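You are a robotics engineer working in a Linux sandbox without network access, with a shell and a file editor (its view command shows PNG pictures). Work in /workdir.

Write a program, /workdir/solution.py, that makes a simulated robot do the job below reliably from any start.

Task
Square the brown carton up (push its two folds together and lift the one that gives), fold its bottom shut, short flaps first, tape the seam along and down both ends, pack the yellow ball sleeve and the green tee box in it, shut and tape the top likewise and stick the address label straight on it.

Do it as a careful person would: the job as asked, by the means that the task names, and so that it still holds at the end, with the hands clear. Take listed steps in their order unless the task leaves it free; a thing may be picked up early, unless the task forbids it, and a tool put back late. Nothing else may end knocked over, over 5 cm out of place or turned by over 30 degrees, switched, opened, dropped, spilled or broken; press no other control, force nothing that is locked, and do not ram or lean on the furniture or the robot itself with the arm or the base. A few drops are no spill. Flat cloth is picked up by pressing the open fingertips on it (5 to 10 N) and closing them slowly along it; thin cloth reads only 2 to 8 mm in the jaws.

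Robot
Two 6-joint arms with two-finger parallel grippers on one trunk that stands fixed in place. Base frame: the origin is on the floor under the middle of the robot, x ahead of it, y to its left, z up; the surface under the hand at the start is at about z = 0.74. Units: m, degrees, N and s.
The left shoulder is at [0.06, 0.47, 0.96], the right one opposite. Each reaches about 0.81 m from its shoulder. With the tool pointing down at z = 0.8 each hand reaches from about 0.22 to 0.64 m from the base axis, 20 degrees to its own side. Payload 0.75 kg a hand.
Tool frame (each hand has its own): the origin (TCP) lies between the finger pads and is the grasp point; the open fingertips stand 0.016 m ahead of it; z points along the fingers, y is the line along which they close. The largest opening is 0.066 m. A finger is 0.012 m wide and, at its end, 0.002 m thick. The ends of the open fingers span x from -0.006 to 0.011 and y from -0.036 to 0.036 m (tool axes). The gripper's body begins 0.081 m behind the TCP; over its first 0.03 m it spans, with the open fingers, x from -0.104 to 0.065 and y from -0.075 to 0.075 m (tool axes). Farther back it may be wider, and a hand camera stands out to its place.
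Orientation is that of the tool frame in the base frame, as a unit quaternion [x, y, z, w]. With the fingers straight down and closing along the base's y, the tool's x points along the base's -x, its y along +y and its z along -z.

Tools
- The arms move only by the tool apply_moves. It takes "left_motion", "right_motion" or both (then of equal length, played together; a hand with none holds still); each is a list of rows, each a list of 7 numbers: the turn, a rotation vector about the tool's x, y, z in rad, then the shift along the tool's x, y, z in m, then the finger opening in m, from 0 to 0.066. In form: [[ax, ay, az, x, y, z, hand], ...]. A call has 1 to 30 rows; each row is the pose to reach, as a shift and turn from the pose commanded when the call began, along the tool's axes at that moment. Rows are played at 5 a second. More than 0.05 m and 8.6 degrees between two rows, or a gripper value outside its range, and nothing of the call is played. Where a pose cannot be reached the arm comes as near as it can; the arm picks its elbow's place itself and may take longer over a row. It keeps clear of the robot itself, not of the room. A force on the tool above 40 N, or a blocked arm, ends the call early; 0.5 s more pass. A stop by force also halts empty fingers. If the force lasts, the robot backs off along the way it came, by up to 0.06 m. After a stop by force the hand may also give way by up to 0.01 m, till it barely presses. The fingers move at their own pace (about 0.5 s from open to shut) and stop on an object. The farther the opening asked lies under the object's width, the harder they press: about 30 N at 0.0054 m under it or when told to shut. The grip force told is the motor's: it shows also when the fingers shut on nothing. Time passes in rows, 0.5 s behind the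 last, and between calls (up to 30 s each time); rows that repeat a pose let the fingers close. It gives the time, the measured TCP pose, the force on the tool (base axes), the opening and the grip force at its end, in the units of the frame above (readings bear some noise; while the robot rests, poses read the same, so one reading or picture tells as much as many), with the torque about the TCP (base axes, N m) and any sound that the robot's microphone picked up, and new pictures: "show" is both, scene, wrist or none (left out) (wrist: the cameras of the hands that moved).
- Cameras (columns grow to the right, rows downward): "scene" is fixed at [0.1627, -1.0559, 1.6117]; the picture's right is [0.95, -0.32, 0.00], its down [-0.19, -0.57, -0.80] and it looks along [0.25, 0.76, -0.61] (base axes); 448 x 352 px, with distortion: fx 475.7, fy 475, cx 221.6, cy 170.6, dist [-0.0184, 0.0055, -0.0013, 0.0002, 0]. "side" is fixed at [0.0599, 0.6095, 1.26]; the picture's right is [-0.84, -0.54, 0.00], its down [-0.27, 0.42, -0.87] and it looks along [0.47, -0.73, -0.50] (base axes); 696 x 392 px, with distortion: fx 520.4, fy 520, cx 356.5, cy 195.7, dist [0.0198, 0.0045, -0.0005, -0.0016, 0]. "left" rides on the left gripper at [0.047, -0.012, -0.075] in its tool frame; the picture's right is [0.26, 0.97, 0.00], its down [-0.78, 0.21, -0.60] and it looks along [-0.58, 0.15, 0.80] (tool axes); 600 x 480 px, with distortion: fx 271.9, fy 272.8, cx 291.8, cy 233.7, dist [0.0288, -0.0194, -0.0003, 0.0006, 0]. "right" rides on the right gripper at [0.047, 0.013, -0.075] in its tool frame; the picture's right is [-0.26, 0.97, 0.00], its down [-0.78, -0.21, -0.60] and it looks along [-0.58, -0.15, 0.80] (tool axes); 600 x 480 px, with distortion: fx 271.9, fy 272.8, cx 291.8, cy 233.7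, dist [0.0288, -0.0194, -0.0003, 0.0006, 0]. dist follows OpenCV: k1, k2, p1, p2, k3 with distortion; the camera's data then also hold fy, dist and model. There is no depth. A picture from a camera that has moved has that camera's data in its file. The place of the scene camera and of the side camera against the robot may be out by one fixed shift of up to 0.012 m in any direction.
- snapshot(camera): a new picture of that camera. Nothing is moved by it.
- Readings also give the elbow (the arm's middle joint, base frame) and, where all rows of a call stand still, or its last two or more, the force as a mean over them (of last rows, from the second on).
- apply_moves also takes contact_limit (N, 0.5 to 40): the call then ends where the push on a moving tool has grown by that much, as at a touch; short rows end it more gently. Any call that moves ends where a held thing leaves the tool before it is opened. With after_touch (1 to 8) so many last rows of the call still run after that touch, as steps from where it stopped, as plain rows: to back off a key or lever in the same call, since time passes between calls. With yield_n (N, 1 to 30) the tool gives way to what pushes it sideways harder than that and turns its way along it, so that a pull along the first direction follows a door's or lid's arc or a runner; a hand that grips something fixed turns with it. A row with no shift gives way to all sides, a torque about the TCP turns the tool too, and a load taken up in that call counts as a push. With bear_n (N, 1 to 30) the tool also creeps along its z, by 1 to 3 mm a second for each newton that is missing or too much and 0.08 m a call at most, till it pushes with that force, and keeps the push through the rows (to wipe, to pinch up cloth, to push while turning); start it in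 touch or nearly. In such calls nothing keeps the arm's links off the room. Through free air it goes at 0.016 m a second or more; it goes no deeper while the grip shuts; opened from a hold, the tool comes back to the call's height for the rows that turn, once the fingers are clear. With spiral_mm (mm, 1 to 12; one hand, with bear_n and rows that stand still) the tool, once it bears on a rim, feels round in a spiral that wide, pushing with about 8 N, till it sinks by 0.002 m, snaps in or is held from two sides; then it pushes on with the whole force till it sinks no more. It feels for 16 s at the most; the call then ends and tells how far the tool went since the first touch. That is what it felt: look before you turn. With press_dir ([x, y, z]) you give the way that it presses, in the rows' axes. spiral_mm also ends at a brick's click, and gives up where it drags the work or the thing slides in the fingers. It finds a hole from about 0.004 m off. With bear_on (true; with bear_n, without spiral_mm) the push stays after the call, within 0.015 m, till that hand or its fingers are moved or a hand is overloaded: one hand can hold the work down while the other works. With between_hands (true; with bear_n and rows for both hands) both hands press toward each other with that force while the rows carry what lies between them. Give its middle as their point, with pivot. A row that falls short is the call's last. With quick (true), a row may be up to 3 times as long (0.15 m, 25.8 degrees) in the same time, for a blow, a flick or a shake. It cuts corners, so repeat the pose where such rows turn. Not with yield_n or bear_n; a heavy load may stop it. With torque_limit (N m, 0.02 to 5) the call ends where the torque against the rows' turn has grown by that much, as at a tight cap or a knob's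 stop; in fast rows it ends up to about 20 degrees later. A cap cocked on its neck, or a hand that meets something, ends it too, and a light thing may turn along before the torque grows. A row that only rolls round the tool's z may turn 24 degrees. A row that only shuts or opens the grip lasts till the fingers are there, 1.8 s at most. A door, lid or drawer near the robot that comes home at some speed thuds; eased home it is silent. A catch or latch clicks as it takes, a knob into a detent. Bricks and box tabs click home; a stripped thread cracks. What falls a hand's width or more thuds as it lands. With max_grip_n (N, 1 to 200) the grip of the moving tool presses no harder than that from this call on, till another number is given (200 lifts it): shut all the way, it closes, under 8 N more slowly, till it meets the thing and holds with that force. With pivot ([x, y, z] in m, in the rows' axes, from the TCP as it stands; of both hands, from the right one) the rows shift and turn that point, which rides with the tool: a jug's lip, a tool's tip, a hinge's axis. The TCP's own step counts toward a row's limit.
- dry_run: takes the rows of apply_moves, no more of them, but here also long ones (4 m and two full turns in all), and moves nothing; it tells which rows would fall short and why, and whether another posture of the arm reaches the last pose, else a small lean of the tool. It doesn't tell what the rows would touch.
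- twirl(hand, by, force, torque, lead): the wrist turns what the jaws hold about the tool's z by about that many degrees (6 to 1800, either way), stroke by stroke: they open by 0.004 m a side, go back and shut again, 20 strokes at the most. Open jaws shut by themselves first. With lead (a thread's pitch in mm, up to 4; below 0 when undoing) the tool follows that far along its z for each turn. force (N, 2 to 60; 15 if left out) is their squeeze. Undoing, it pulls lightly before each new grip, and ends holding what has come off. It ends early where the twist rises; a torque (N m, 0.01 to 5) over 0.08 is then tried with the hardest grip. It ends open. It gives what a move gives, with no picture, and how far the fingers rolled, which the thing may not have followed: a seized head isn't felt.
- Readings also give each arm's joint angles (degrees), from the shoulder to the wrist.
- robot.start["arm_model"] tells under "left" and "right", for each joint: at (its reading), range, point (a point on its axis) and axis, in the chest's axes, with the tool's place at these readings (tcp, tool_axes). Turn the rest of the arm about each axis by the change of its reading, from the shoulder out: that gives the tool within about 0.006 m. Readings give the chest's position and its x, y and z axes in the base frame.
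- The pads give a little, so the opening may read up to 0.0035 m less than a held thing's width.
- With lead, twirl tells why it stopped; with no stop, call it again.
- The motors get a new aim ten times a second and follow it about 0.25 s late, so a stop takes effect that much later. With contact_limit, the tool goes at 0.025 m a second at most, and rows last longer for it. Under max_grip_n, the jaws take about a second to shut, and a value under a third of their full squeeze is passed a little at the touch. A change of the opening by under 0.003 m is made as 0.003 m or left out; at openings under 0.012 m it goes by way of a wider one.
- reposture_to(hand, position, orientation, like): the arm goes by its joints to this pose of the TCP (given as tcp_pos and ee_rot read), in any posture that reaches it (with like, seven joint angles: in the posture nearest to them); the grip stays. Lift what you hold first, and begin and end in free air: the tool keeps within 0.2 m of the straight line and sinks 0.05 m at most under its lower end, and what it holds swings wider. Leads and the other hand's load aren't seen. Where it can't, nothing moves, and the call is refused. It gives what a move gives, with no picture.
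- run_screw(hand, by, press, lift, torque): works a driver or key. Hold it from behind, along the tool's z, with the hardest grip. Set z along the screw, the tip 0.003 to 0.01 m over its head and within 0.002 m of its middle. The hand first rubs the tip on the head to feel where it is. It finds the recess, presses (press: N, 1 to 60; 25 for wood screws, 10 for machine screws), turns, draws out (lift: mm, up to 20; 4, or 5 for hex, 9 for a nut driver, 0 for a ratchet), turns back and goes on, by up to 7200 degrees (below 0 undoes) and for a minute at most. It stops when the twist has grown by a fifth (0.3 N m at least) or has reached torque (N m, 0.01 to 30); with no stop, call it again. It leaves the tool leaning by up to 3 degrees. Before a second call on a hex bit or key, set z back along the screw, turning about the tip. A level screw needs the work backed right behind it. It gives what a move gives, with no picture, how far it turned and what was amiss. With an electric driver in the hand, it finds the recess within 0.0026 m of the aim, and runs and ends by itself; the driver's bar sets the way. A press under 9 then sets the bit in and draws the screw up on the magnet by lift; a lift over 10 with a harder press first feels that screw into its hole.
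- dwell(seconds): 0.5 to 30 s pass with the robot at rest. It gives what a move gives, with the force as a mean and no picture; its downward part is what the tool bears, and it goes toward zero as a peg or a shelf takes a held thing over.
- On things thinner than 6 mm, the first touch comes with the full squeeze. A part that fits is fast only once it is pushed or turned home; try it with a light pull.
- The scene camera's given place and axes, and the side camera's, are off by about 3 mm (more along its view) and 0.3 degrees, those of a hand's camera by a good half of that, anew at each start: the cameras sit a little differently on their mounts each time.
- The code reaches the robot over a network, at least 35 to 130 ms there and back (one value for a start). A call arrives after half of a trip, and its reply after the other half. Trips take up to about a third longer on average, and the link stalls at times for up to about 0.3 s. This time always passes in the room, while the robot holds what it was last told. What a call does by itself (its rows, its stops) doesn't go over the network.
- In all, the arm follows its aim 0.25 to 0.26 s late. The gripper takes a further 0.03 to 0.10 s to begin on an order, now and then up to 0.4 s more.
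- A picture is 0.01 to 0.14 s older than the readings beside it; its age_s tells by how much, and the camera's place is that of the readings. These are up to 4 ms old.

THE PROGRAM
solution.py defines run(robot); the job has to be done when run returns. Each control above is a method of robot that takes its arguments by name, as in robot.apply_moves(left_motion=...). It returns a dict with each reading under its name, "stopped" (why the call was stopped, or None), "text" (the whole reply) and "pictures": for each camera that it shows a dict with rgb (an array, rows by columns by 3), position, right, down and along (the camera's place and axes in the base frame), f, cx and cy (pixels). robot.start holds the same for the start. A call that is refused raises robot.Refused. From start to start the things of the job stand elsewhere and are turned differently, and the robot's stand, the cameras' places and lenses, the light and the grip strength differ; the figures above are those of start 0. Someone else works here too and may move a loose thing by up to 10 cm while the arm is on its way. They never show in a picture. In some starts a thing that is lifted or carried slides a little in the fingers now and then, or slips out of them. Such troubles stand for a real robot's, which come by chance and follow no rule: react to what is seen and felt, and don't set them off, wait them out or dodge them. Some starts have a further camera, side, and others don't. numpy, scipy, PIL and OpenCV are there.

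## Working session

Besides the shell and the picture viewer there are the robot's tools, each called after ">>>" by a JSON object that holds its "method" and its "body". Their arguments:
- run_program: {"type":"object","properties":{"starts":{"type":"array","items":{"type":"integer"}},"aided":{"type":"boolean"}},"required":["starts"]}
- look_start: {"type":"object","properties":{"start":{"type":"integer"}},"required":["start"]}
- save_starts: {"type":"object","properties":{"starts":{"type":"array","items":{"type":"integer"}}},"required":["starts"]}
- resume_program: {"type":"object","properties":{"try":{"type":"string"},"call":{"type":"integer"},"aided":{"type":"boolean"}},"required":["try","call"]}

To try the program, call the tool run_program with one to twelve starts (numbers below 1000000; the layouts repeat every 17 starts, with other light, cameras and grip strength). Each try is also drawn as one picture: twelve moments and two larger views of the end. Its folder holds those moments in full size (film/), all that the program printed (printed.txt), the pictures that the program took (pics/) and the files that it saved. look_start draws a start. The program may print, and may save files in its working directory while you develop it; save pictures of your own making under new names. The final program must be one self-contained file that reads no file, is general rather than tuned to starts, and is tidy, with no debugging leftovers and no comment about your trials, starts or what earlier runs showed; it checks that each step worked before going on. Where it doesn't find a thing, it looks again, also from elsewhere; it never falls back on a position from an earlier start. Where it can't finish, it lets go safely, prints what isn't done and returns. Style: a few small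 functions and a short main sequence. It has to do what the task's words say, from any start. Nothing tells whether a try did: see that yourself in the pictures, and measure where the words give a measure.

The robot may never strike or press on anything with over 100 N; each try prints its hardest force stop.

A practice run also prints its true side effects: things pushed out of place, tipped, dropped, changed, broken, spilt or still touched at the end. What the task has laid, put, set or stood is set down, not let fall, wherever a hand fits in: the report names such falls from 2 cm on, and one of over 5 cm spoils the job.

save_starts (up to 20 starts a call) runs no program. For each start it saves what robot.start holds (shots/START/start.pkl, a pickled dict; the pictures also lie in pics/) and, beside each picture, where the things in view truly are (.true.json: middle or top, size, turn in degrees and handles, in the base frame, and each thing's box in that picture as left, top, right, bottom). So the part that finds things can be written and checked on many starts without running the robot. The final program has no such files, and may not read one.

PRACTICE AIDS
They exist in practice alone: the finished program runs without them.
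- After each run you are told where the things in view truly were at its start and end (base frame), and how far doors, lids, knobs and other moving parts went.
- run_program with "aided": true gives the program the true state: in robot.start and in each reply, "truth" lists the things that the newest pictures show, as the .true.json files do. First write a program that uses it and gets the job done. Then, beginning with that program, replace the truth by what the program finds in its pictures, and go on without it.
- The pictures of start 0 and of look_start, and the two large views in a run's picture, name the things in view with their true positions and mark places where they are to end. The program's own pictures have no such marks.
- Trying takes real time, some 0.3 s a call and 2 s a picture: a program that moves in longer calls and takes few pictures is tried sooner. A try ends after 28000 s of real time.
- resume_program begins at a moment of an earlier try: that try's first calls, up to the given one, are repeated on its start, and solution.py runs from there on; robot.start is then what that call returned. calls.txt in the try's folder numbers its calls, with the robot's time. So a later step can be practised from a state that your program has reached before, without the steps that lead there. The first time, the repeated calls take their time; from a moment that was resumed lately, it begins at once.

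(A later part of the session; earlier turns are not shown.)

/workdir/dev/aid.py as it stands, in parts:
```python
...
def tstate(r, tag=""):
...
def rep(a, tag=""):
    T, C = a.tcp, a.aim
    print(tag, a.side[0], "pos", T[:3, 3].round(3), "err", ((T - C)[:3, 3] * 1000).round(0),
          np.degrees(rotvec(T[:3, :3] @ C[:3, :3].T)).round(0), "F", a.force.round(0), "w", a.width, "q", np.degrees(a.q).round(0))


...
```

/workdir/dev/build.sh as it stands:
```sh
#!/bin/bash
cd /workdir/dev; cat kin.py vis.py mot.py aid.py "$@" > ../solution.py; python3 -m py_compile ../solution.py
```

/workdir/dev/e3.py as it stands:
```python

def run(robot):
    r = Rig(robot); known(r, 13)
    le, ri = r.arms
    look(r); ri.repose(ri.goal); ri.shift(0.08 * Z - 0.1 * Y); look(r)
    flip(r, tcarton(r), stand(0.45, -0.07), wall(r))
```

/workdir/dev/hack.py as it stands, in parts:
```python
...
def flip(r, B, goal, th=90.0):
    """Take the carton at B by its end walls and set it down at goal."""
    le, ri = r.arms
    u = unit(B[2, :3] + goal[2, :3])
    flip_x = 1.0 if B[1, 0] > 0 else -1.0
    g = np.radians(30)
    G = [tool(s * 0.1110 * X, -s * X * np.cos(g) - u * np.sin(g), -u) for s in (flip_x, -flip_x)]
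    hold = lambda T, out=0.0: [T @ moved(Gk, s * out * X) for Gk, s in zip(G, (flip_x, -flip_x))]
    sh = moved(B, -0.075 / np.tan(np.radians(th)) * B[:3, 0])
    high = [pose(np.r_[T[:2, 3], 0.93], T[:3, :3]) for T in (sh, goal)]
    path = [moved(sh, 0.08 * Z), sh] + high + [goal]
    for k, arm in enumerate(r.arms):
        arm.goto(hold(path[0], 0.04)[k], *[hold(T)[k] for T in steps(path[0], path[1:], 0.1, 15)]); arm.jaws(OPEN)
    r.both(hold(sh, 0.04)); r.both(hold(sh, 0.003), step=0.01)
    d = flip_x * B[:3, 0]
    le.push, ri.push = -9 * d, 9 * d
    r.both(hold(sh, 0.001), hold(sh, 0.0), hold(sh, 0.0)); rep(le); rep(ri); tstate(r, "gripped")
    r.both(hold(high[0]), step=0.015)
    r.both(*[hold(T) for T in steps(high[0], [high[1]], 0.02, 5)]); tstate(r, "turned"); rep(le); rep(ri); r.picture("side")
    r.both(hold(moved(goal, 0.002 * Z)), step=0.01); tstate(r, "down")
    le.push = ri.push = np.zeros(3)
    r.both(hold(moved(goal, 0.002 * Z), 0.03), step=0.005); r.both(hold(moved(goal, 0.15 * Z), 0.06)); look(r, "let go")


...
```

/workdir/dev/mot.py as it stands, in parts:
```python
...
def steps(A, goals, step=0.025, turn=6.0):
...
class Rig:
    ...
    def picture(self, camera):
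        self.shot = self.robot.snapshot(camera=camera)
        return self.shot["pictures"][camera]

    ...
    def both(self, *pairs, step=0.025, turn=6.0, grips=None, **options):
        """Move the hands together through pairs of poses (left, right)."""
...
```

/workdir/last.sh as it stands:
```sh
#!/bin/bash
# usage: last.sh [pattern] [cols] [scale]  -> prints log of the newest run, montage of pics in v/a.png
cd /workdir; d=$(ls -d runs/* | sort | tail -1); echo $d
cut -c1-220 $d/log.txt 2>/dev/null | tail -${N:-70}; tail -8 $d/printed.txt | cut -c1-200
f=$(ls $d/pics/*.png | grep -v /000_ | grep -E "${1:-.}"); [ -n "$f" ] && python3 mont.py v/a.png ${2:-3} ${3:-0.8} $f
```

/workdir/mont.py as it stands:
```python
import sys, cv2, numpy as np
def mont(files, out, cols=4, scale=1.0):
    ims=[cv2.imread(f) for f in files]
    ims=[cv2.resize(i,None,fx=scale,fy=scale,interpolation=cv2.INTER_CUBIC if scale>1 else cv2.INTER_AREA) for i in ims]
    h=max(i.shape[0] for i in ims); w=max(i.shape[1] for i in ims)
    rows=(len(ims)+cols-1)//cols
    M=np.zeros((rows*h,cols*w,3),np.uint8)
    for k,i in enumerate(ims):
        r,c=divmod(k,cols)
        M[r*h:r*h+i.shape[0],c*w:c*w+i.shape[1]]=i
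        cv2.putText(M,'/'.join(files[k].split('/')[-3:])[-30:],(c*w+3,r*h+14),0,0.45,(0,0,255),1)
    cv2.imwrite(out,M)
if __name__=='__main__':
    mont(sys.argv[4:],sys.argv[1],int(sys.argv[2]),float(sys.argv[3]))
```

>>> {"method": "resume_program", "body": {"try": "runs/022_start13", "call": 104, "aided": true}}

```text
start 13: the program ran to its end; ended at 231 s after 18 calls; force stops 1, the hardest at 40 N; side effects: none; picture: runs/023_start13/film.png
truly, at the start (base frame, m): brown carton middle [0.48, -0.225, 0.742], turned -90.0 degrees; yellow ball sleeve middle [0.494, 0.112, 0.763], turned -171.0 degrees; brown carton inside top [0.435, -0.225, 0.818], turned -90.0 degrees; green tee box middle [0.455, -0.009, 0.755], turned 73.0 degrees; address label middle [0.601, 0.03, 0.815], turned -90.0 degrees; brown carton back bottom flap middle [0.391, -0.375, 0.751], turned to 0.0 degrees (shut 90.0, open 0.0); brown carton front bottom flap middle [0.391, -0.225, 0.742], turned to 0.0 degrees (shut 90.0, open 0.0); brown carton left bottom flap middle [0.395, -0.195, 0.748], turned to 0.0 degrees (shut 90.0, open 0.0); brown carton right bottom flap middle [0.395, -0.405, 0.744], turned to -0.0 degrees (shut 90.0, open 0.0); brown carton back wall middle [0.48, -0.375, 0.751], turned to 178.0 degrees (shut 90.0, open 0.0); brown carton left wall middle [0.48, -0.195, 0.748], turned to 2.0 degrees (shut 90.0, open 0.0); brown carton right wall middle [0.48, -0.405, 0.744], turned to 2.0 degrees (shut 90.0, open 0.0); brown carton back top flap middle [0.569, -0.375, 0.751], turned to 0.0 degrees (shut 90.0, open 0.0); brown carton left top flap middle [0.565, -0.195, 0.748], turned to 0.0 degrees (shut 90.0, open 0.0); brown carton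 front top flap middle [0.569, -0.225, 0.742], turned to 0.0 degrees (shut 90.0, open 0.0); brown carton right top flap middle [0.565, -0.405, 0.744], turned to -0.0 degrees (shut 90.0, open 0.0)
truly, at the end (base frame, m): brown carton middle [0.392, -0.066, 0.742], turned -87.0 degrees; yellow ball sleeve middle [0.479, 0.276, 0.763], turned -172.0 degrees; green tee box middle [0.35, 0.292, 0.755], turned 73.0 degrees; address label middle [0.601, 0.03, 0.815], turned -90.0 degrees; brown carton back top flap middle [0.485, -0.132, 0.876], turned to 1.6 degrees (shut 90.0, open 0.0); brown carton back wall middle [0.396, -0.137, 0.878], turned to 118.3 degrees (shut 90.0, open 0.0); brown carton right top flap middle [0.485, -0.204, 0.808], turned to -1.2 degrees (shut 90.0, open 0.0); brown carton right wall middle [0.4, -0.208, 0.809], turned to 61.7 degrees (shut 90.0, open 0.0); brown carton back bottom flap middle [0.308, -0.142, 0.878], turned to 0.1 degrees (shut 90.0, open 0.0); brown carton left top flap middle [0.474, 0.009, 0.81], turned to 1.0 degrees (shut 90.0, open 0.0); brown carton right bottom flap middle [0.315, -0.212, 0.809], turned to 0.2 degrees (shut 90.0, open 0.0); brown carton left wall middle [0.389, 0.005, 0.811], turned to 61.7 degrees (shut 90.0, open 0.0); brown carton left bottom flap middle [0.304, 0.001, 0.811], turned to 0.0 degrees (shut 90.0, open 0.0); label feeder middle [0.636, 0.03, 0.777], turned -90.0 degrees; brown carton front top flap middle [0.481, -0.061, 0.743], turned to 1.2 degrees (shut 90.0, open 0.0); brown carton front bottom flap middle [0.304, -0.071, 0.742], turned to 0.5 degrees (shut 90.0, open 0.0)
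truly, parts that move: brown carton back bottom flap turns from 90 (shut) to 0 (open) degrees: 0 at the start, 0 to 0.1 on the way, 0.1 at the end; brown carton front bottom flap turns from 90 (shut) to 0 (open) degrees: 0 at the start, 0 to 0.6 on the way, 0.5 at the end; brown carton left bottom flap turns from 90 (shut) to 0 (open) degrees: 0 at the start, 0 to 0 on the way, 0 at the end; brown carton right bottom flap turns from 90 (shut) to 0 (open) degrees: -0 at the start, -0 to 0.2 on the way, 0.2 at the end; brown carton back wall turns from 90 (shut) to 0 (open) degrees: 178 at the start, 45 to 178 on the way, 118.3 at the end; brown carton left wall turns from 90 (shut) to 0 (open) degrees: 2 at the start, 2 to 135 on the way, 61.7 at the end; brown carton right wall turns from 90 (shut) to 0 (open) degrees: 2 at the start, 2 to 135 on the way, 61.7 at the end; brown carton back top flap turns from 90 (shut) to 0 (open) degrees: 0 at the start, 0 to 8.3 on the way, 1.6 at the end
```

```bash
cd /workdir; N=60 ./last.sh side 3 0.8 | cut -c1-150; tail -2 $(ls -d runs/* | tail -1)/calls.txt
```

```text
runs/023_start13
 t=202 walls 80.3 80.3 | bot LRFB    0    0    1    0 | top    1    0    0    0 [0.409, -0.118, 0.742] -92.0 0
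 t=205 walls 80.3 80.3 | bot LRFB    0    0    -    0 | top    1    0    0    0 [0.409, -0.118, 0.742] -92.0 0
 l pos [ 0.402 -0.012  0.826] err [-5. -6.  3.] [-0. -0. -0.] F [-1.  7.  3.] w 0.0661 q [ 47.  42. 104. -35. -39. -29.]
 r pos [ 0.397 -0.253  0.823] err [-0.  2. -1.] [ 0. -0.  0.] F [-1. -5.  3.] w 0.0661 q [ 10.  31. 138. -59. -63. -39.]
gripped t=217 walls 82.0 82.0 | bot LRFB    0    0    1    0 | top    1    0    0    0 [0.417, -0.124, 0.747] -87.0 3
turned t=223 walls 77.1 77.1 | bot LRFB    0    0    0    0 | top    1    0    0    0 [0.407, -0.088, 0.742] -93.0 0
 l pos [0.437 0.036 0.939] err [-19. -19.   4.] [-0.  0. -2.] F [-6.  2.  1.] w 0.0661 q [  30.   44.   70. -107.  -77.  118.]
 r pos [ 0.445 -0.178  0.938] err [-10.  17.   2.] [0. 0. 2.] F [-5. -1.  0.] w 0.0661 q [  15.   36.   86. -112.  -87.  106.]
STOP stopped in row 7 (right hand): the force on the tool passed its limit at 40 N (the readings are from
down t=226 walls 77.9 77.9 | bot LRFB    0    0    0    0 | top    1    0    4    8 [0.408, -0.088, 0.745] -93.0 4
let go t=231 walls 61.7 61.7 | bot LRFB    0    0    -    0 | top    1   -1    1    2 [0.392, -0.066, 0.742] -87.0 0
121 231.2 s apply_moves
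122 231.3 s snapshot
```

```bash
cd /workdir; ls runs/023_start13/film runs/023_start13/pics; cat runs/023_start13/calls.txt | tail -18
```

```text
runs/023_start13/film:
00_42s.png
01_55s.png
02_67s.png
03_74s.png
04_85s.png
05_96s.png
06_112s.png
07_125s.png
08_179s.png
09_190s.png
10_212s.png
11_231s.png

runs/023_start13/pics:
134_side.json
134_side.png
137_side.json
137_side.png
149_side.json
149_side.png
153_side.json
153_side.png
105 202.1 s snapshot
106 202.9 s reposture_to
107 204.6 s apply_moves
108 204.7 s snapshot
109 207.5 s reposture_to
110 208.4 s apply_moves
111 211.8 s reposture_to
112 212.8 s apply_moves
113 214.1 s apply_moves
114 215.4 s apply_moves
115 216.6 s apply_moves
116 218.8 s apply_moves
117 223.4 s apply_moves
118 223.5 s snapshot
119 225.7 s apply_moves
120 229.3 s apply_moves
121 231.2 s apply_moves
122 231.3 s snapshot
```

View /workdir/runs/023_start13/film.png

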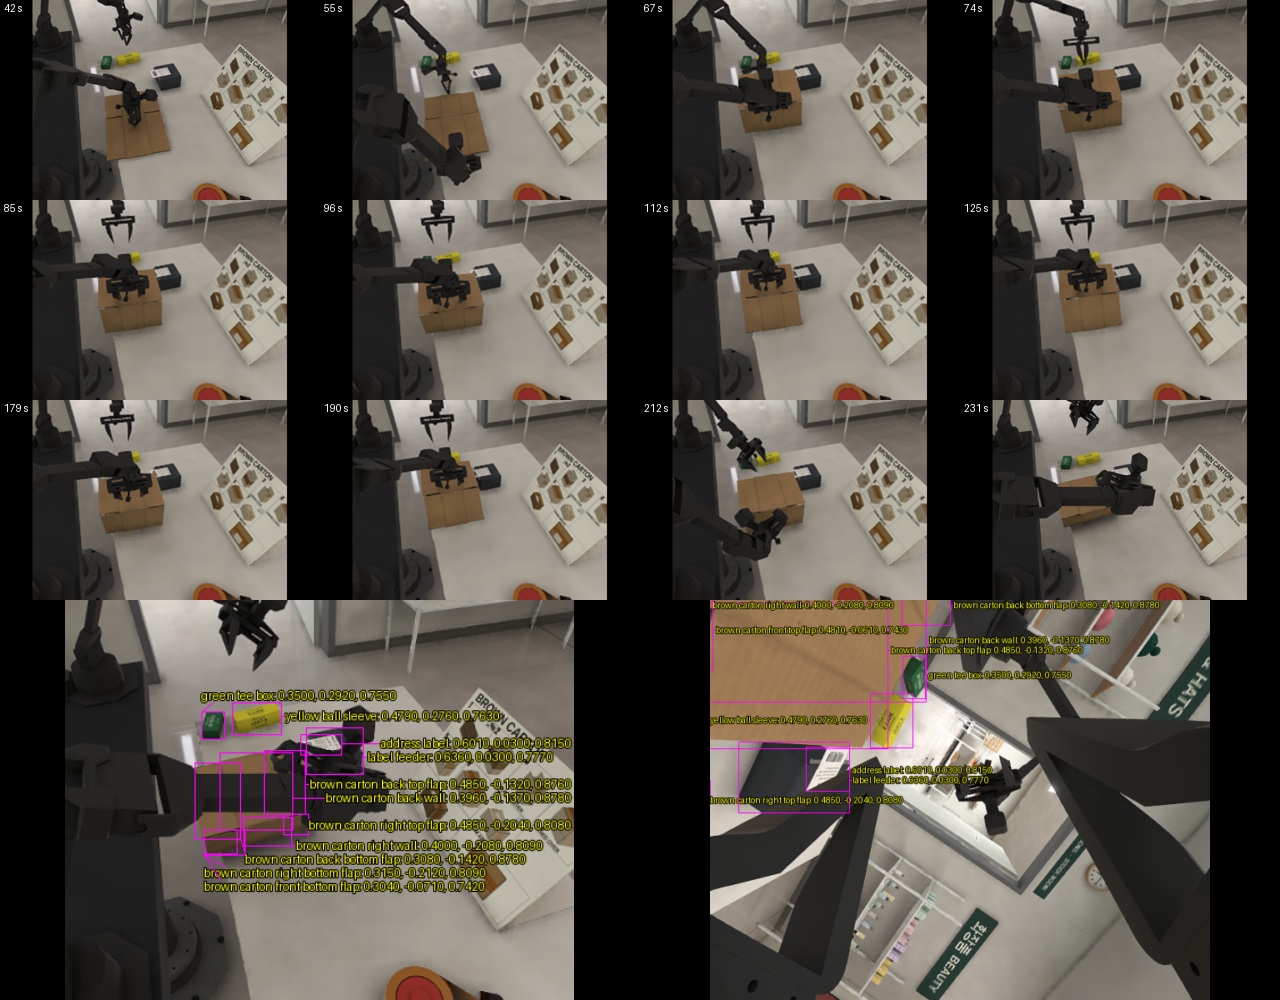

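```bash
cd /workdir/dev; python3 - <<'EOF'
s=open('hack.py').read()
s=s.replace('''    r.both(hold(high[0]), step=0.015)
    r.both(*[hold(T) for T in steps(high[0], [high[1]], 0.02, 5)]);''','''    for T in steps(sh, [high[0]], 0.03):
        r.both(hold(T), step=0.015); tstate(r, "lift"); rep(le); rep(ri); r.picture("side")
    for T in steps(high[0], [high[1]], 0.05, 15):
        r.both(hold(T)); tstate(r, "turn"); rep(le); rep(ri)
    pass;''')
open('hack.py','w').write(s)
EOF
./build.sh hack.py e3.py
```

```text
(no output)
```

>>> {"method": "resume_program", "body": {"try": "runs/022_start13", "call": 104, "aided": true}}

```text
start 13: the program ran to its end; ended at 235 s after 31 calls; force stops 0; side effects: none; picture: runs/024_start13/film.png
truly, at the start (base frame, m): brown carton middle [0.48, -0.225, 0.742], turned -90.0 degrees; yellow ball sleeve middle [0.494, 0.112, 0.763], turned -171.0 degrees; brown carton inside top [0.435, -0.225, 0.818], turned -90.0 degrees; green tee box middle [0.455, -0.009, 0.755], turned 73.0 degrees; address label middle [0.601, 0.03, 0.815], turned -90.0 degrees; brown carton back bottom flap middle [0.391, -0.375, 0.751], turned to 0.0 degrees (shut 90.0, open 0.0); brown carton front bottom flap middle [0.391, -0.225, 0.742], turned to 0.0 degrees (shut 90.0, open 0.0); brown carton left bottom flap middle [0.395, -0.195, 0.748], turned to 0.0 degrees (shut 90.0, open 0.0); brown carton right bottom flap middle [0.395, -0.405, 0.744], turned to -0.0 degrees (shut 90.0, open 0.0); brown carton back wall middle [0.48, -0.375, 0.751], turned to 178.0 degrees (shut 90.0, open 0.0); brown carton left wall middle [0.48, -0.195, 0.748], turned to 2.0 degrees (shut 90.0, open 0.0); brown carton right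 wall middle [0.48, -0.405, 0.744], turned to 2.0 degrees (shut 90.0, open 0.0); brown carton back top flap middle [0.569, -0.375, 0.751], turned to 0.0 degrees (shut 90.0, open 0.0); brown carton left top flap middle [0.565, -0.195, 0.748], turned to 0.0 degrees (shut 90.0, open 0.0); brown carton front top flap middle [0.569, -0.225, 0.742], turned to 0.0 degrees (shut 90.0, open 0.0); brown carton right top flap middle [0.565, -0.405, 0.744], turned to -0.0 degrees (shut 90.0, open 0.0)
truly, at the end (base frame, m): brown carton middle [0.393, -0.055, 0.742], turned -91.0 degrees; yellow ball sleeve middle [0.479, 0.276, 0.763], turned -172.0 degrees; brown carton inside top [0.349, -0.055, 0.818], turned -91.0 degrees; green tee box middle [0.35, 0.292, 0.755], turned 73.0 degrees; address label middle [0.601, 0.03, 0.815], turned -90.0 degrees; brown carton back top flap middle [0.482, -0.127, 0.876], turned to 1.6 degrees (shut 90.0, open 0.0); brown carton back wall middle [0.393, -0.126, 0.878], turned to 118.4 degrees (shut 90.0, open 0.0); brown carton right top flap middle [0.477, -0.199, 0.808], turned to -1.3 degrees (shut 90.0, open 0.0); brown carton right wall middle [0.392, -0.197, 0.809], turned to 61.6 degrees (shut 90.0, open 0.0); brown carton left top flap middle [0.479, 0.015, 0.81], turned to 1.1 degrees (shut 90.0, open 0.0); brown carton left wall middle [0.394, 0.016, 0.811], turned to 61.6 degrees (shut 90.0, open 0.0); brown carton back bottom flap middle [0.304, -0.125, 0.878], turned to 0.1 degrees (shut 90.0, open 0.0); brown carton right bottom flap middle [0.307, -0.196, 0.809], turned to 0.1 degrees (shut 90.0, open 0.0); brown carton left bottom flap middle [0.309, 0.017, 0.811], turned to 0.0 degrees (shut 90.0, open 0.0); label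 feeder middle [0.636, 0.03, 0.777], turned -90.0 degrees; brown carton front top flap middle [0.482, -0.056, 0.742], turned to 1.1 degrees (shut 90.0, open 0.0)
truly, parts that move: brown carton back bottom flap turns from 90 (shut) to 0 (open) degrees: 0 at the start, 0 to 0.1 on the way, 0.1 at the end; brown carton front bottom flap turns from 90 (shut) to 0 (open) degrees: 0 at the start, 0 to 0.6 on the way, 0.5 at the end; brown carton left bottom flap turns from 90 (shut) to 0 (open) degrees: 0 at the start, 0 to 0 on the way, 0 at the end; brown carton right bottom flap turns from 90 (shut) to 0 (open) degrees: -0 at the start, -0 to 0.1 on the way, 0.1 at the end; brown carton back wall turns from 90 (shut) to 0 (open) degrees: 178 at the start, 97.9 to 178 on the way, 118.4 at the end; brown carton left wall turns from 90 (shut) to 0 (open) degrees: 2 at the start, 2 to 82.1 on the way, 61.6 at the end; brown carton right wall turns from 90 (shut) to 0 (open) degrees: 2 at the start, 2 to 82.1 on the way, 61.6 at the end; brown carton back top flap turns from 90 (shut) to 0 (open) degrees: 0 at the start, 0 to 12.1 on the way, 1.6 at the end
```

```bash
cd /workdir; N=60 ./last.sh side 3 0.8 | cut -c1-150 | head -30
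```

```text
runs/024_start13
 t=202 walls 80.3 80.3 | bot LRFB    0    0    1    0 | top    1    0    0    0 [0.409, -0.118, 0.742] -92.0 0
 t=205 walls 80.3 80.3 | bot LRFB    0    0    -    0 | top    1    0    0    0 [0.409, -0.118, 0.742] -92.0 0
 l pos [ 0.401 -0.011  0.825] err [-6. -5.  2.] [-0. -0. -0.] F [-3.  8.  2.] w 0.0661 q [ 47.  42. 104. -35. -39. -29.]
 r pos [ 0.396 -0.253  0.823] err [-1.  2. -0.] [ 0. -0.  0.] F [-1. -6.  1.] w 0.0661 q [ 10.  31. 138. -60. -63. -39.]
gripped t=217 walls 82.1 82.1 | bot LRFB    0    0    1    0 | top    1    0    0    0 [0.417, -0.123, 0.747] -87.0 3
lift t=218 walls 64.5 64.5 | bot LRFB    0    0    1    0 | top    1    0    0    0 [0.42, -0.118, 0.773] -85.0 17
 l pos [ 0.391 -0.02   0.856] err [-16. -14.   4.] [-1. -0. -2.] F [ 3. -2. -2.] w 0.0661 q [ 49.  38. 104. -39. -37. -25.]
 r pos [ 0.392 -0.245  0.853] err [-5. 10.  1.] [ 0. -0.  1.] F [ 3. -2. -4.] w 0.0661 q [ 11.  24. 139. -62. -61. -33.]
lift t=219 walls 65.2 65.2 | bot LRFB    0    0    1    0 | top    1    0    0    0 [0.423, -0.113, 0.773] -83.0 17
 l pos [ 0.39  -0.02   0.882] err [-17. -14.   2.] [-0. -0. -3.] F [ 3. -2. -2.] w 0.0661 q [ 49.  34. 105. -43. -34. -21.]
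 r pos [ 0.391 -0.244  0.881] err [-6. 11.  2.] [ 0. -0.  2.] F [ 3. -0. -4.] w 0.0661 q [ 11.  18. 139. -66. -58. -27.]
lift t=220 walls 65.4 65.4 | bot LRFB    0    0    1    0 | top    1    0    0    0 [0.421, -0.112, 0.774] -84.0 18
 l pos [ 0.391 -0.02   0.911] err [-17. -15.   3.] [-1. -0. -3.] F [ 4. -2. -3.] w 0.0661 q [ 49.  30. 105. -46. -32. -17.]
 r pos [ 0.39  -0.244  0.908] err [-7. 11.  0.] [1. 0. 2.] F [ 2. -1. -4.] w 0.0661 q [ 11.  12. 139. -69. -56. -20.]
lift t=221 walls 77.7 77.7 | bot LRFB    0    0    0    0 | top    1    0    0    0 [0.408, -0.09, 0.742] -93.0 0
 l pos [ 0.388 -0.022  0.938] err [-19. -16.   3.] [-0. -0. -3.] F [ 1.  0. -3.] w 0.0661 q [ 49.  26. 104. -52. -29.  -9.]
 r pos [ 0.39  -0.242  0.936] err [-8. 13.  1.] [ 1. -0.  2.] F [ 0. -1. -4.] w 0.0661 q [ 12.   6. 139. -73. -54. -14.]
turn t=222 walls 77.7 77.7 | bot LRFB    0    0    0    0 | top    1    0    0    0 [0.408, -0.09, 0.742] -93.0 0
 l pos [ 0.394 -0.013  0.94 ] err [-20. -16.   4.] [-1. -0. -3.] F [-1.  1. -2.] w 0.0661 q [ 46.  26. 101. -74. -30.  21.]
 r pos [ 0.398 -0.234  0.938] err [-8. 12.  1.] [ 0. -0.  2.] F [-4. -1.  0.] w 0.0661 q [ 12.   7. 132. -85. -52.   9.]
turn t=223 walls 77.7 77.7 | bot LRFB    0    0    0    0 | top    1    0    0    0 [0.408, -0.09, 0.742] -93.0 0
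 l pos [ 0.401 -0.005  0.941] err [-20. -17.   4.] [-0. -0. -3.] F [-4.  3.  1.] w 0.0661 q [ 43.  27.  97. -91. -35.  47.]
 r pos [ 0.405 -0.224  0.94 ] err [-9. 14.  2.] [ 0. -0.  2.] F [-4. -1. -0.] w 0.0661 q [ 13.  10. 125. -96. -54.  31.]
turn t=224 walls 77.7 77.7 | bot LRFB    0    0    0    0 | top    1    0    0    0 [0.408, -0.09, 0.742] -93.0 0
 l pos [0.409 0.003 0.941] err [-19. -17.   4.] [-0. -0. -3.] F [-3.  4.  0.] w 0.0661 q [  40.   29.   92. -101.  -43.   67.]
 r pos [ 0.414 -0.215  0.941] err [-8. 15.  2.] [ 0. -0.  2.] F [-4.  0.  0.] w 0.0661 q [  13.   14.  118. -104.  -59.   50.]
turn t=226 walls 77.7 77.7 | bot LRFB    0    0    0    0 | top    1    0    0    0 [0.408, -0.09, 0.742] -93.0 0
 l pos [0.416 0.012 0.941] err [-19. -17.   4.] [-0. -0. -2.] F [-4.  3. -1.] w 0.0661 q [  37.   32.   87. -105.  -52.   81.]
 r pos [ 0.422 -0.206  0.941] err [-9. 14.  2.] [ 0. -0.  2.] F [-3. -0. -0.] w 0.0661 q [  14.   18.  110. -110.  -66.   66.]
```

View /workdir/v/a.png

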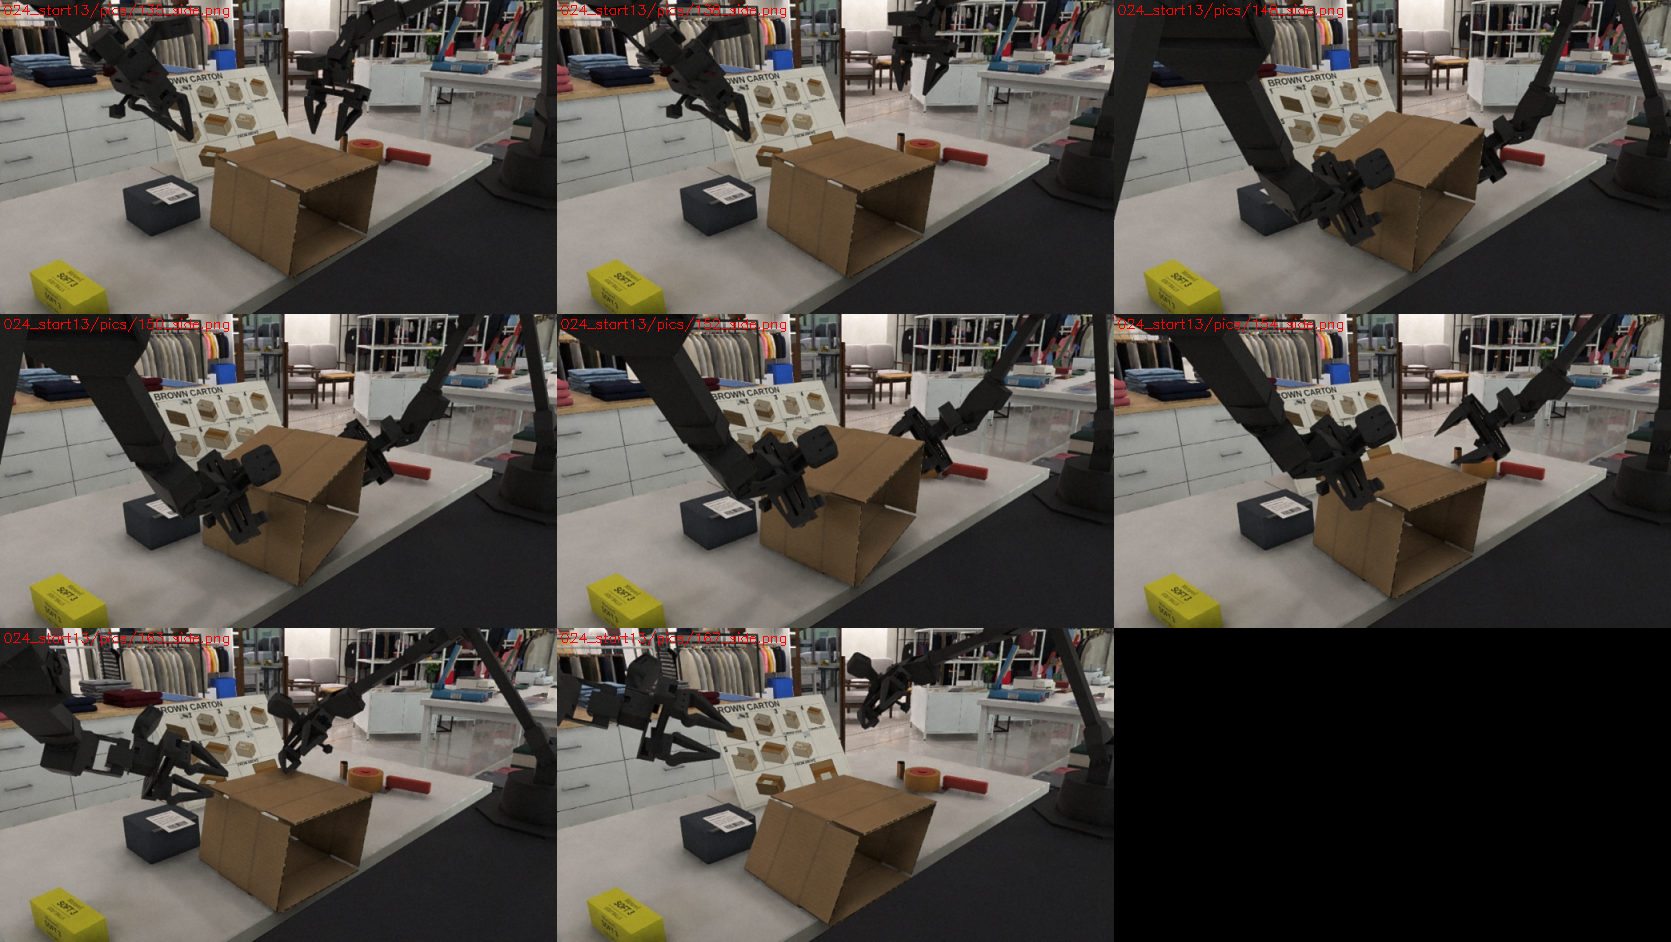

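```bash
cd /workdir && ls && wc -l dev/*.py
```

```text
__pycache__
dev
last.sh
mont.py
pics
runs
shots
solution.py
start0
v
   62 dev/aid.py
   16 dev/dbg.py
   20 dev/e1.py
   47 dev/e2.py
    6 dev/e3.py
   15 dev/e4.py
   23 dev/e5.py
  125 dev/hack.py
  105 dev/kin.py
  191 dev/mot.py
    6 dev/t0.py
   19 dev/t1.py
   20 dev/t2.py
   47 dev/t3.py
   32 dev/t4.py
   26 dev/t5.py
   22 dev/t6.py
  156 dev/vis.py
   23 dev/viz.py
  961 total
```

```bash
cd /workdir && cat dev/kin.py dev/mot.py
```

```text
import time
import numpy as np
import cv2
from scipy.spatial.transform import Rotation as Rot

SIDES = ("left", "right")
SIGN = {"left": -1.0, "right": 1.0}
SHOULDER = {"left": np.array([0.06, 0.47, 0.96]), "right": np.array([0.06, -0.47, 0.96])}
Q_LO = np.radians([-175, -104, 2, -175, -105, -175])
Q_HI = np.radians([175, 70, 178, 175, 126, 175])
TABLE = 0.74
X, Y, Z = np.eye(3)
OPEN = 0.066


def unit(v):
    v = np.asarray(v, float)
    return v / np.linalg.norm(v)


def rot(axis, deg):
    return Rot.from_rotvec(unit(axis) * np.radians(deg)).as_matrix()


def pose(p, R=np.eye(3)):
    T = np.eye(4)
    T[:3, :3], T[:3, 3] = R, p
    return T


def inv(T):
    return pose(-T[:3, :3].T @ T[:3, 3], T[:3, :3].T)


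def at(T, p):
    return np.asarray(p, float) @ T[:3, :3].T + T[:3, 3]


def axes(z, x=None, y=None):
    z = unit(z)
    if y is None:
        y = np.cross(z, x)
    y = unit(y - z * np.dot(y, z))
    return np.column_stack([np.cross(y, z), y, z])


def rotvec(R):
    return Rot.from_matrix(R).as_rotvec()


def angle(A, B):
    return np.degrees(np.linalg.norm(rotvec(A[:3, :3].T @ B[:3, :3])))


def blend(A, B, s):
    R = A[:3, :3] @ Rot.from_rotvec(s * rotvec(A[:3, :3].T @ B[:3, :3])).as_matrix()
    return pose((1 - s) * A[:3, 3] + s * B[:3, 3], R)


def rz(a):
    c, s = np.cos(a), np.sin(a)
    return np.array([[c, -s, 0], [s, c, 0], [0, 0, 1]])


def ry(a):
    c, s = np.cos(a), np.sin(a)
    return np.array([[c, 0, s], [0, 1, 0], [-s, 0, c]])


def fk(side, q, chain=False):
    s = SIGN[side]
    R = rz(s * q[0]) @ ry(q[1])
    elbow = SHOULDER[side] + R @ [0.0595, 0, 0.3]
    R = R @ ry(q[2])
    wrist = elbow + 0.3 * R[:, 2]
    R = R @ rz(s * q[3]) @ ry(q[4]) @ rz(s * q[5])
    T = pose(wrist + 0.2 * R[:, 2], R)
    return (T, elbow, wrist) if chain else T


def ik_all(side, T):
    s = SIGN[side]
    w = T[:3, 3] - 0.2 * T[:3, 2] - SHOULDER[side]
    upper, bend = np.hypot(0.0595, 0.3), np.arctan2(0.0595, 0.3)
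    d = np.linalg.norm(w)
    c = (d * d - upper ** 2 - 0.09) / (0.6 * upper)
    if abs(c) > 1:
        return []
    g = np.arccos(c)
    q2 = np.arctan2(np.hypot(w[0], w[1]), w[2]) - np.arctan2(0.3 * np.sin(g), upper + 0.3 * c) - bend
    yaw, q3 = np.arctan2(w[1], w[0]), g + bend
    M = (rz(yaw) @ ry(q2 + q3)).T @ T[:3, :3]
    out = []
    for f in (1, -1):
        q5 = f * np.arccos(np.clip(M[2, 2], -1, 1))
        q4, q6 = np.arctan2(f * M[1, 2], f * M[0, 2]), np.arctan2(f * M[2, 1], -f * M[2, 0])
        q = np.array([s * yaw, q2, q3, s * q4, q5, s * q6])
        if np.all(q >= Q_LO) and np.all(q <= Q_HI):
            out.append(q)
    return out


def ik(side, T, near):
    found = ik_all(side, T)
    return min(found, key=lambda q: np.abs(q - near).sum()) if found else None


class Failed(Exception):
    """A step that did not work out."""


def moved(T, d):
    return pose(T[:3, 3] + d, T[:3, :3])


def tool(tip, z, x=None, y=None):
    """The tool pose with its fingertips at `tip`."""
    R = axes(z, x, y)
    return pose(tip - 0.016 * R[:, 2], R)


def tilt(d, deg):
    """Straight down, leaning by so many degrees toward the level direction d."""
    return unit(d) * np.sin(np.radians(deg)) - Z * np.cos(np.radians(deg))


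def heading(deg):
    return np.array([np.cos(np.radians(deg)), np.sin(np.radians(deg)), 0])


def bearing(v):
    return np.degrees(np.arctan2(v[1], v[0]))


def steps(A, goals, step=0.025, turn=6.0):
    out = []
    for B in goals:
        n = int(np.ceil(max(np.linalg.norm((A - B)[:3, 3]) / step, angle(A, B) / turn, 1)))
        out += [blend(A, B, (k + 1) / n) for k in range(n)]
        A = B
    return out


def joint_lag(side, q, way, load, push):
    """How far each joint rests from its command: last moved that `way`, carrying `load` kg, pushing with that force."""
    def work(q):
        T, elbow, wrist = fk(side, q, True)
        weight = 9.8 * (1.1 * elbow[2] + 0.9 * wrist[2] + 0.9 * (T[2, 3] - 0.09 * T[2, 2]))
        return np.array([weight, T[:3, 3] @ (push + 9.8 * load * Z)])
    own, outer = np.array([work(q) - work(q + 1e-4 * u) for u in np.eye(6)]).T / 1e-4
    friction = [0.1, 0.12, 0.2, 0.22, 0.22, 0.2] + np.abs(own) * [0, 0.06, 0.055, 0, 0, 0]
    return np.radians(own * [0, 0.106, 0.105, 0.5, 0.33, 0] + outer * [0.72, 0.17, 0.17, 0.55, 0.4, 0.5] - way * friction)


def posture(side, path):
    """The joint angles to begin a path with, and how awkward the path is for the arm."""
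    best = np.inf, None
    for first in ik_all(side, path[0]):
        qs = [first]
        for T in steps(path[0], path[1:], 0.04, 10):
            qs.append(ik(side, T, qs[-1]))
            if qs[-1] is None or np.abs(qs[-1] - qs[-2]).max() > 0.8:
                break
        else:
            qs = np.array(qs)
            room = np.minimum(qs - Q_LO, Q_HI - qs).min(0) - [0, 0, 0.2, 0, 0, 0]
            cost = (np.maximum(0.35 - np.r_[room, np.abs(qs[:, 4]).min()], 0) ** 2).sum() * 20 + 0.03 * np.abs(qs[:, [3, 5]]).max(0).sum()
            if room.min() > 0.1 and cost < best[0]:
                best = cost, first
    return best


class Arm:
    """One arm. Poses are true ones; `offset` is what its joint readings lack."""

    def __init__(self, rig, side):
        self.rig, self.side = rig, side
        self.offset, self.mount, self.load = np.zeros(6), np.eye(4), 0.0
        self.way, self.push, self.pushed = np.zeros(6), np.zeros(3), np.zeros(3)
        self.sent = self.read
        self.goal = self.q
        self.grip = OPEN if self.width > 0.06 else 0.0

    def reading(self, name):
        return self.rig.last[f"{self.side}_{name}"]

    read = property(lambda self: pose(self.reading("tcp_pos"), Rot.from_quat(self.reading("ee_rot")).as_matrix()))
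    q = property(lambda self: np.radians(np.delete(self.reading("joint angles"), 2)) + self.offset)
    tcp = property(lambda self: fk(self.side, self.q) @ inv(fk(self.side, self.q - self.offset)) @ self.read)
    aim = property(lambda self: fk(self.side, self.goal))
    width = property(lambda self: self.reading("width"))
    force = property(lambda self: np.array(self.reading("wrist_force")))

    def joints(self, path, q=None):
        q, out = self.goal if q is None else q, []
        for T in path:
            q = ik(self.side, T, q)
            if q is None:
                raise Failed(f"the {self.side} hand cannot reach {T[:3, 3].round(3)}")
            out.append(q)
        return out

    def commands(self, qs):
        """The poses to ask for, so that the arm gets to these joint angles in spite of sag and friction."""
        out, way, q0 = [], self.way, self.goal
            way = np.clip(way + (q - q0) / 0.003, -1, 1)
            push = self.pushed + (self.push - self.pushed) * (k + 1) / len(qs)
            out.append((q, way, fk(self.side, q - self.offset - joint_lag(self.side, q, way, self.load, push))))
            q0 = q
        return out

    def move(self, *goals, grip=None, step=0.025, turn=6.0, **options):
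        grips = None if grip is None else {self: grip}
        return self.rig.play({self: self.joints(steps(self.aim, goals, step, turn))}, grips, **options)

    def shift(self, d, **options):
        return self.move(moved(self.aim, d), **options)

    def touch(self, d, limit=5.0):
        return self.shift(d, step=0.005, contact_limit=limit)

    def jaws(self, width, **options):
        return self.rig.play({self: [self.goal] * 2}, {self: width}, **options)

    def repose(self, q):
        self.way = np.sign(q - self.goal)
        T = fk(self.side, q - self.offset - joint_lag(self.side, q, self.way, self.load, self.push))
        self.rig.last = self.rig.robot.reposture_to(
            hand=self.side, position=T[:3, 3].tolist(), orientation=Rot.from_matrix(T[:3, :3]).as_quat().tolist(),
            like=np.insert(np.degrees(q - self.offset), 2, 0).tolist())
        self.sent, self.goal, self.pushed = T, q, self.push

    def goto(self, *path):
        """Go to the first pose, in a posture from which the others can be followed."""
        cost, q = posture(self.side, path)
        if q is None:
            raise Failed(f"the {self.side} hand cannot reach {path[0][:3, 3].round(3)}")
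        self.repose(q)

    def look(self):
        view = View(self.rig.picture(self.side), self.read, self.width)
        view.T, view.tcp = self.tcp @ inv(self.read) @ view.T @ self.mount, self.tcp
        return view


class Rig:
    def __init__(self, robot):
        self.robot, self.last = robot, robot.start
        self.arms = self.left, self.right = Arm(self, "left"), Arm(self, "right")

    def picture(self, camera):
        self.shot = self.robot.snapshot(camera=camera)
        return self.shot["pictures"][camera]

    def play(self, paths, grips=None, **options):
        """Play joint paths (arm: list of joint angles) together; gives the reason of a stop, or None."""
        n = max(map(len, paths.values()))
        plan = {arm: arm.commands(list(qs) + [qs[-1]] * (n - len(qs))) for arm, qs in paths.items()}
        widths = {arm: np.broadcast_to((grips or {}).get(arm, arm.grip), n) for arm in paths}
        rows = {arm: [] for arm in paths}
        for i in range(n):
            before = {arm: rows[arm][-1][2] if rows[arm] else arm.sent for arm in paths}
            parts = max(len(steps(before[arm], [plan[arm][i][2]], 0.048, 8.3)) for arm in paths)
            for arm in paths:
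                q, way, T = plan[arm][i]
                rows[arm] += [(q, way, blend(before[arm], T, (k + 1) / parts), widths[arm][i]) for k in range(parts)]
        for i in range(0, len(next(iter(rows.values()))), 30):
            motion = {}
            for arm in paths:
                deltas = [(inv(arm.sent) @ T, w) for _, _, T, w in rows[arm][i:i + 30]]
                motion[arm.side + "_motion"] = [np.r_[rotvec(D[:3, :3]), D[:3, 3], w].tolist() for D, w in deltas]
            self.last = self.robot.apply_moves(**motion, **options)
            why = self.last["stopped"]
            for arm in paths:
                arm.goal, arm.way, arm.sent, arm.grip = rows[arm][i:i + 30][-1]
                arm.pushed = arm.push
                if why:
                    arm.goal, arm.way, arm.push, arm.pushed = arm.q, np.zeros(6), np.zeros(3), np.zeros(3)
                    arm.sent = arm.commands([arm.q])[0][2] if "row's line" in why else arm.read
            if why:
                print("STOP", why[:100])
                return why

    def both(self, *pairs, step=0.025, turn=6.0, grips=None, **options):
        """Move the hands together through pairs of poses (left, right)."""
        paths = [self.left.aim], [self.right.aim]
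        for pair in pairs:
            n = max(len(steps(path[-1], [T], step, turn)) for path, T in zip(paths, pair))
            for path, T in zip(paths, pair):
                path += [blend(path[-1], T, (k + 1) / n) for k in range(n)]
        return self.play({arm: arm.joints(path[1:]) for arm, path in zip(self.arms, paths)}, grips, **options)


CAM = {s: pose([0.047, 0.0125 * SIGN[s], -0.075],
               axes([-0.58, -0.15 * SIGN[s], 0.80], x=[-0.26 * SIGN[s], 0.97, 0])) for s in SIDES}
```

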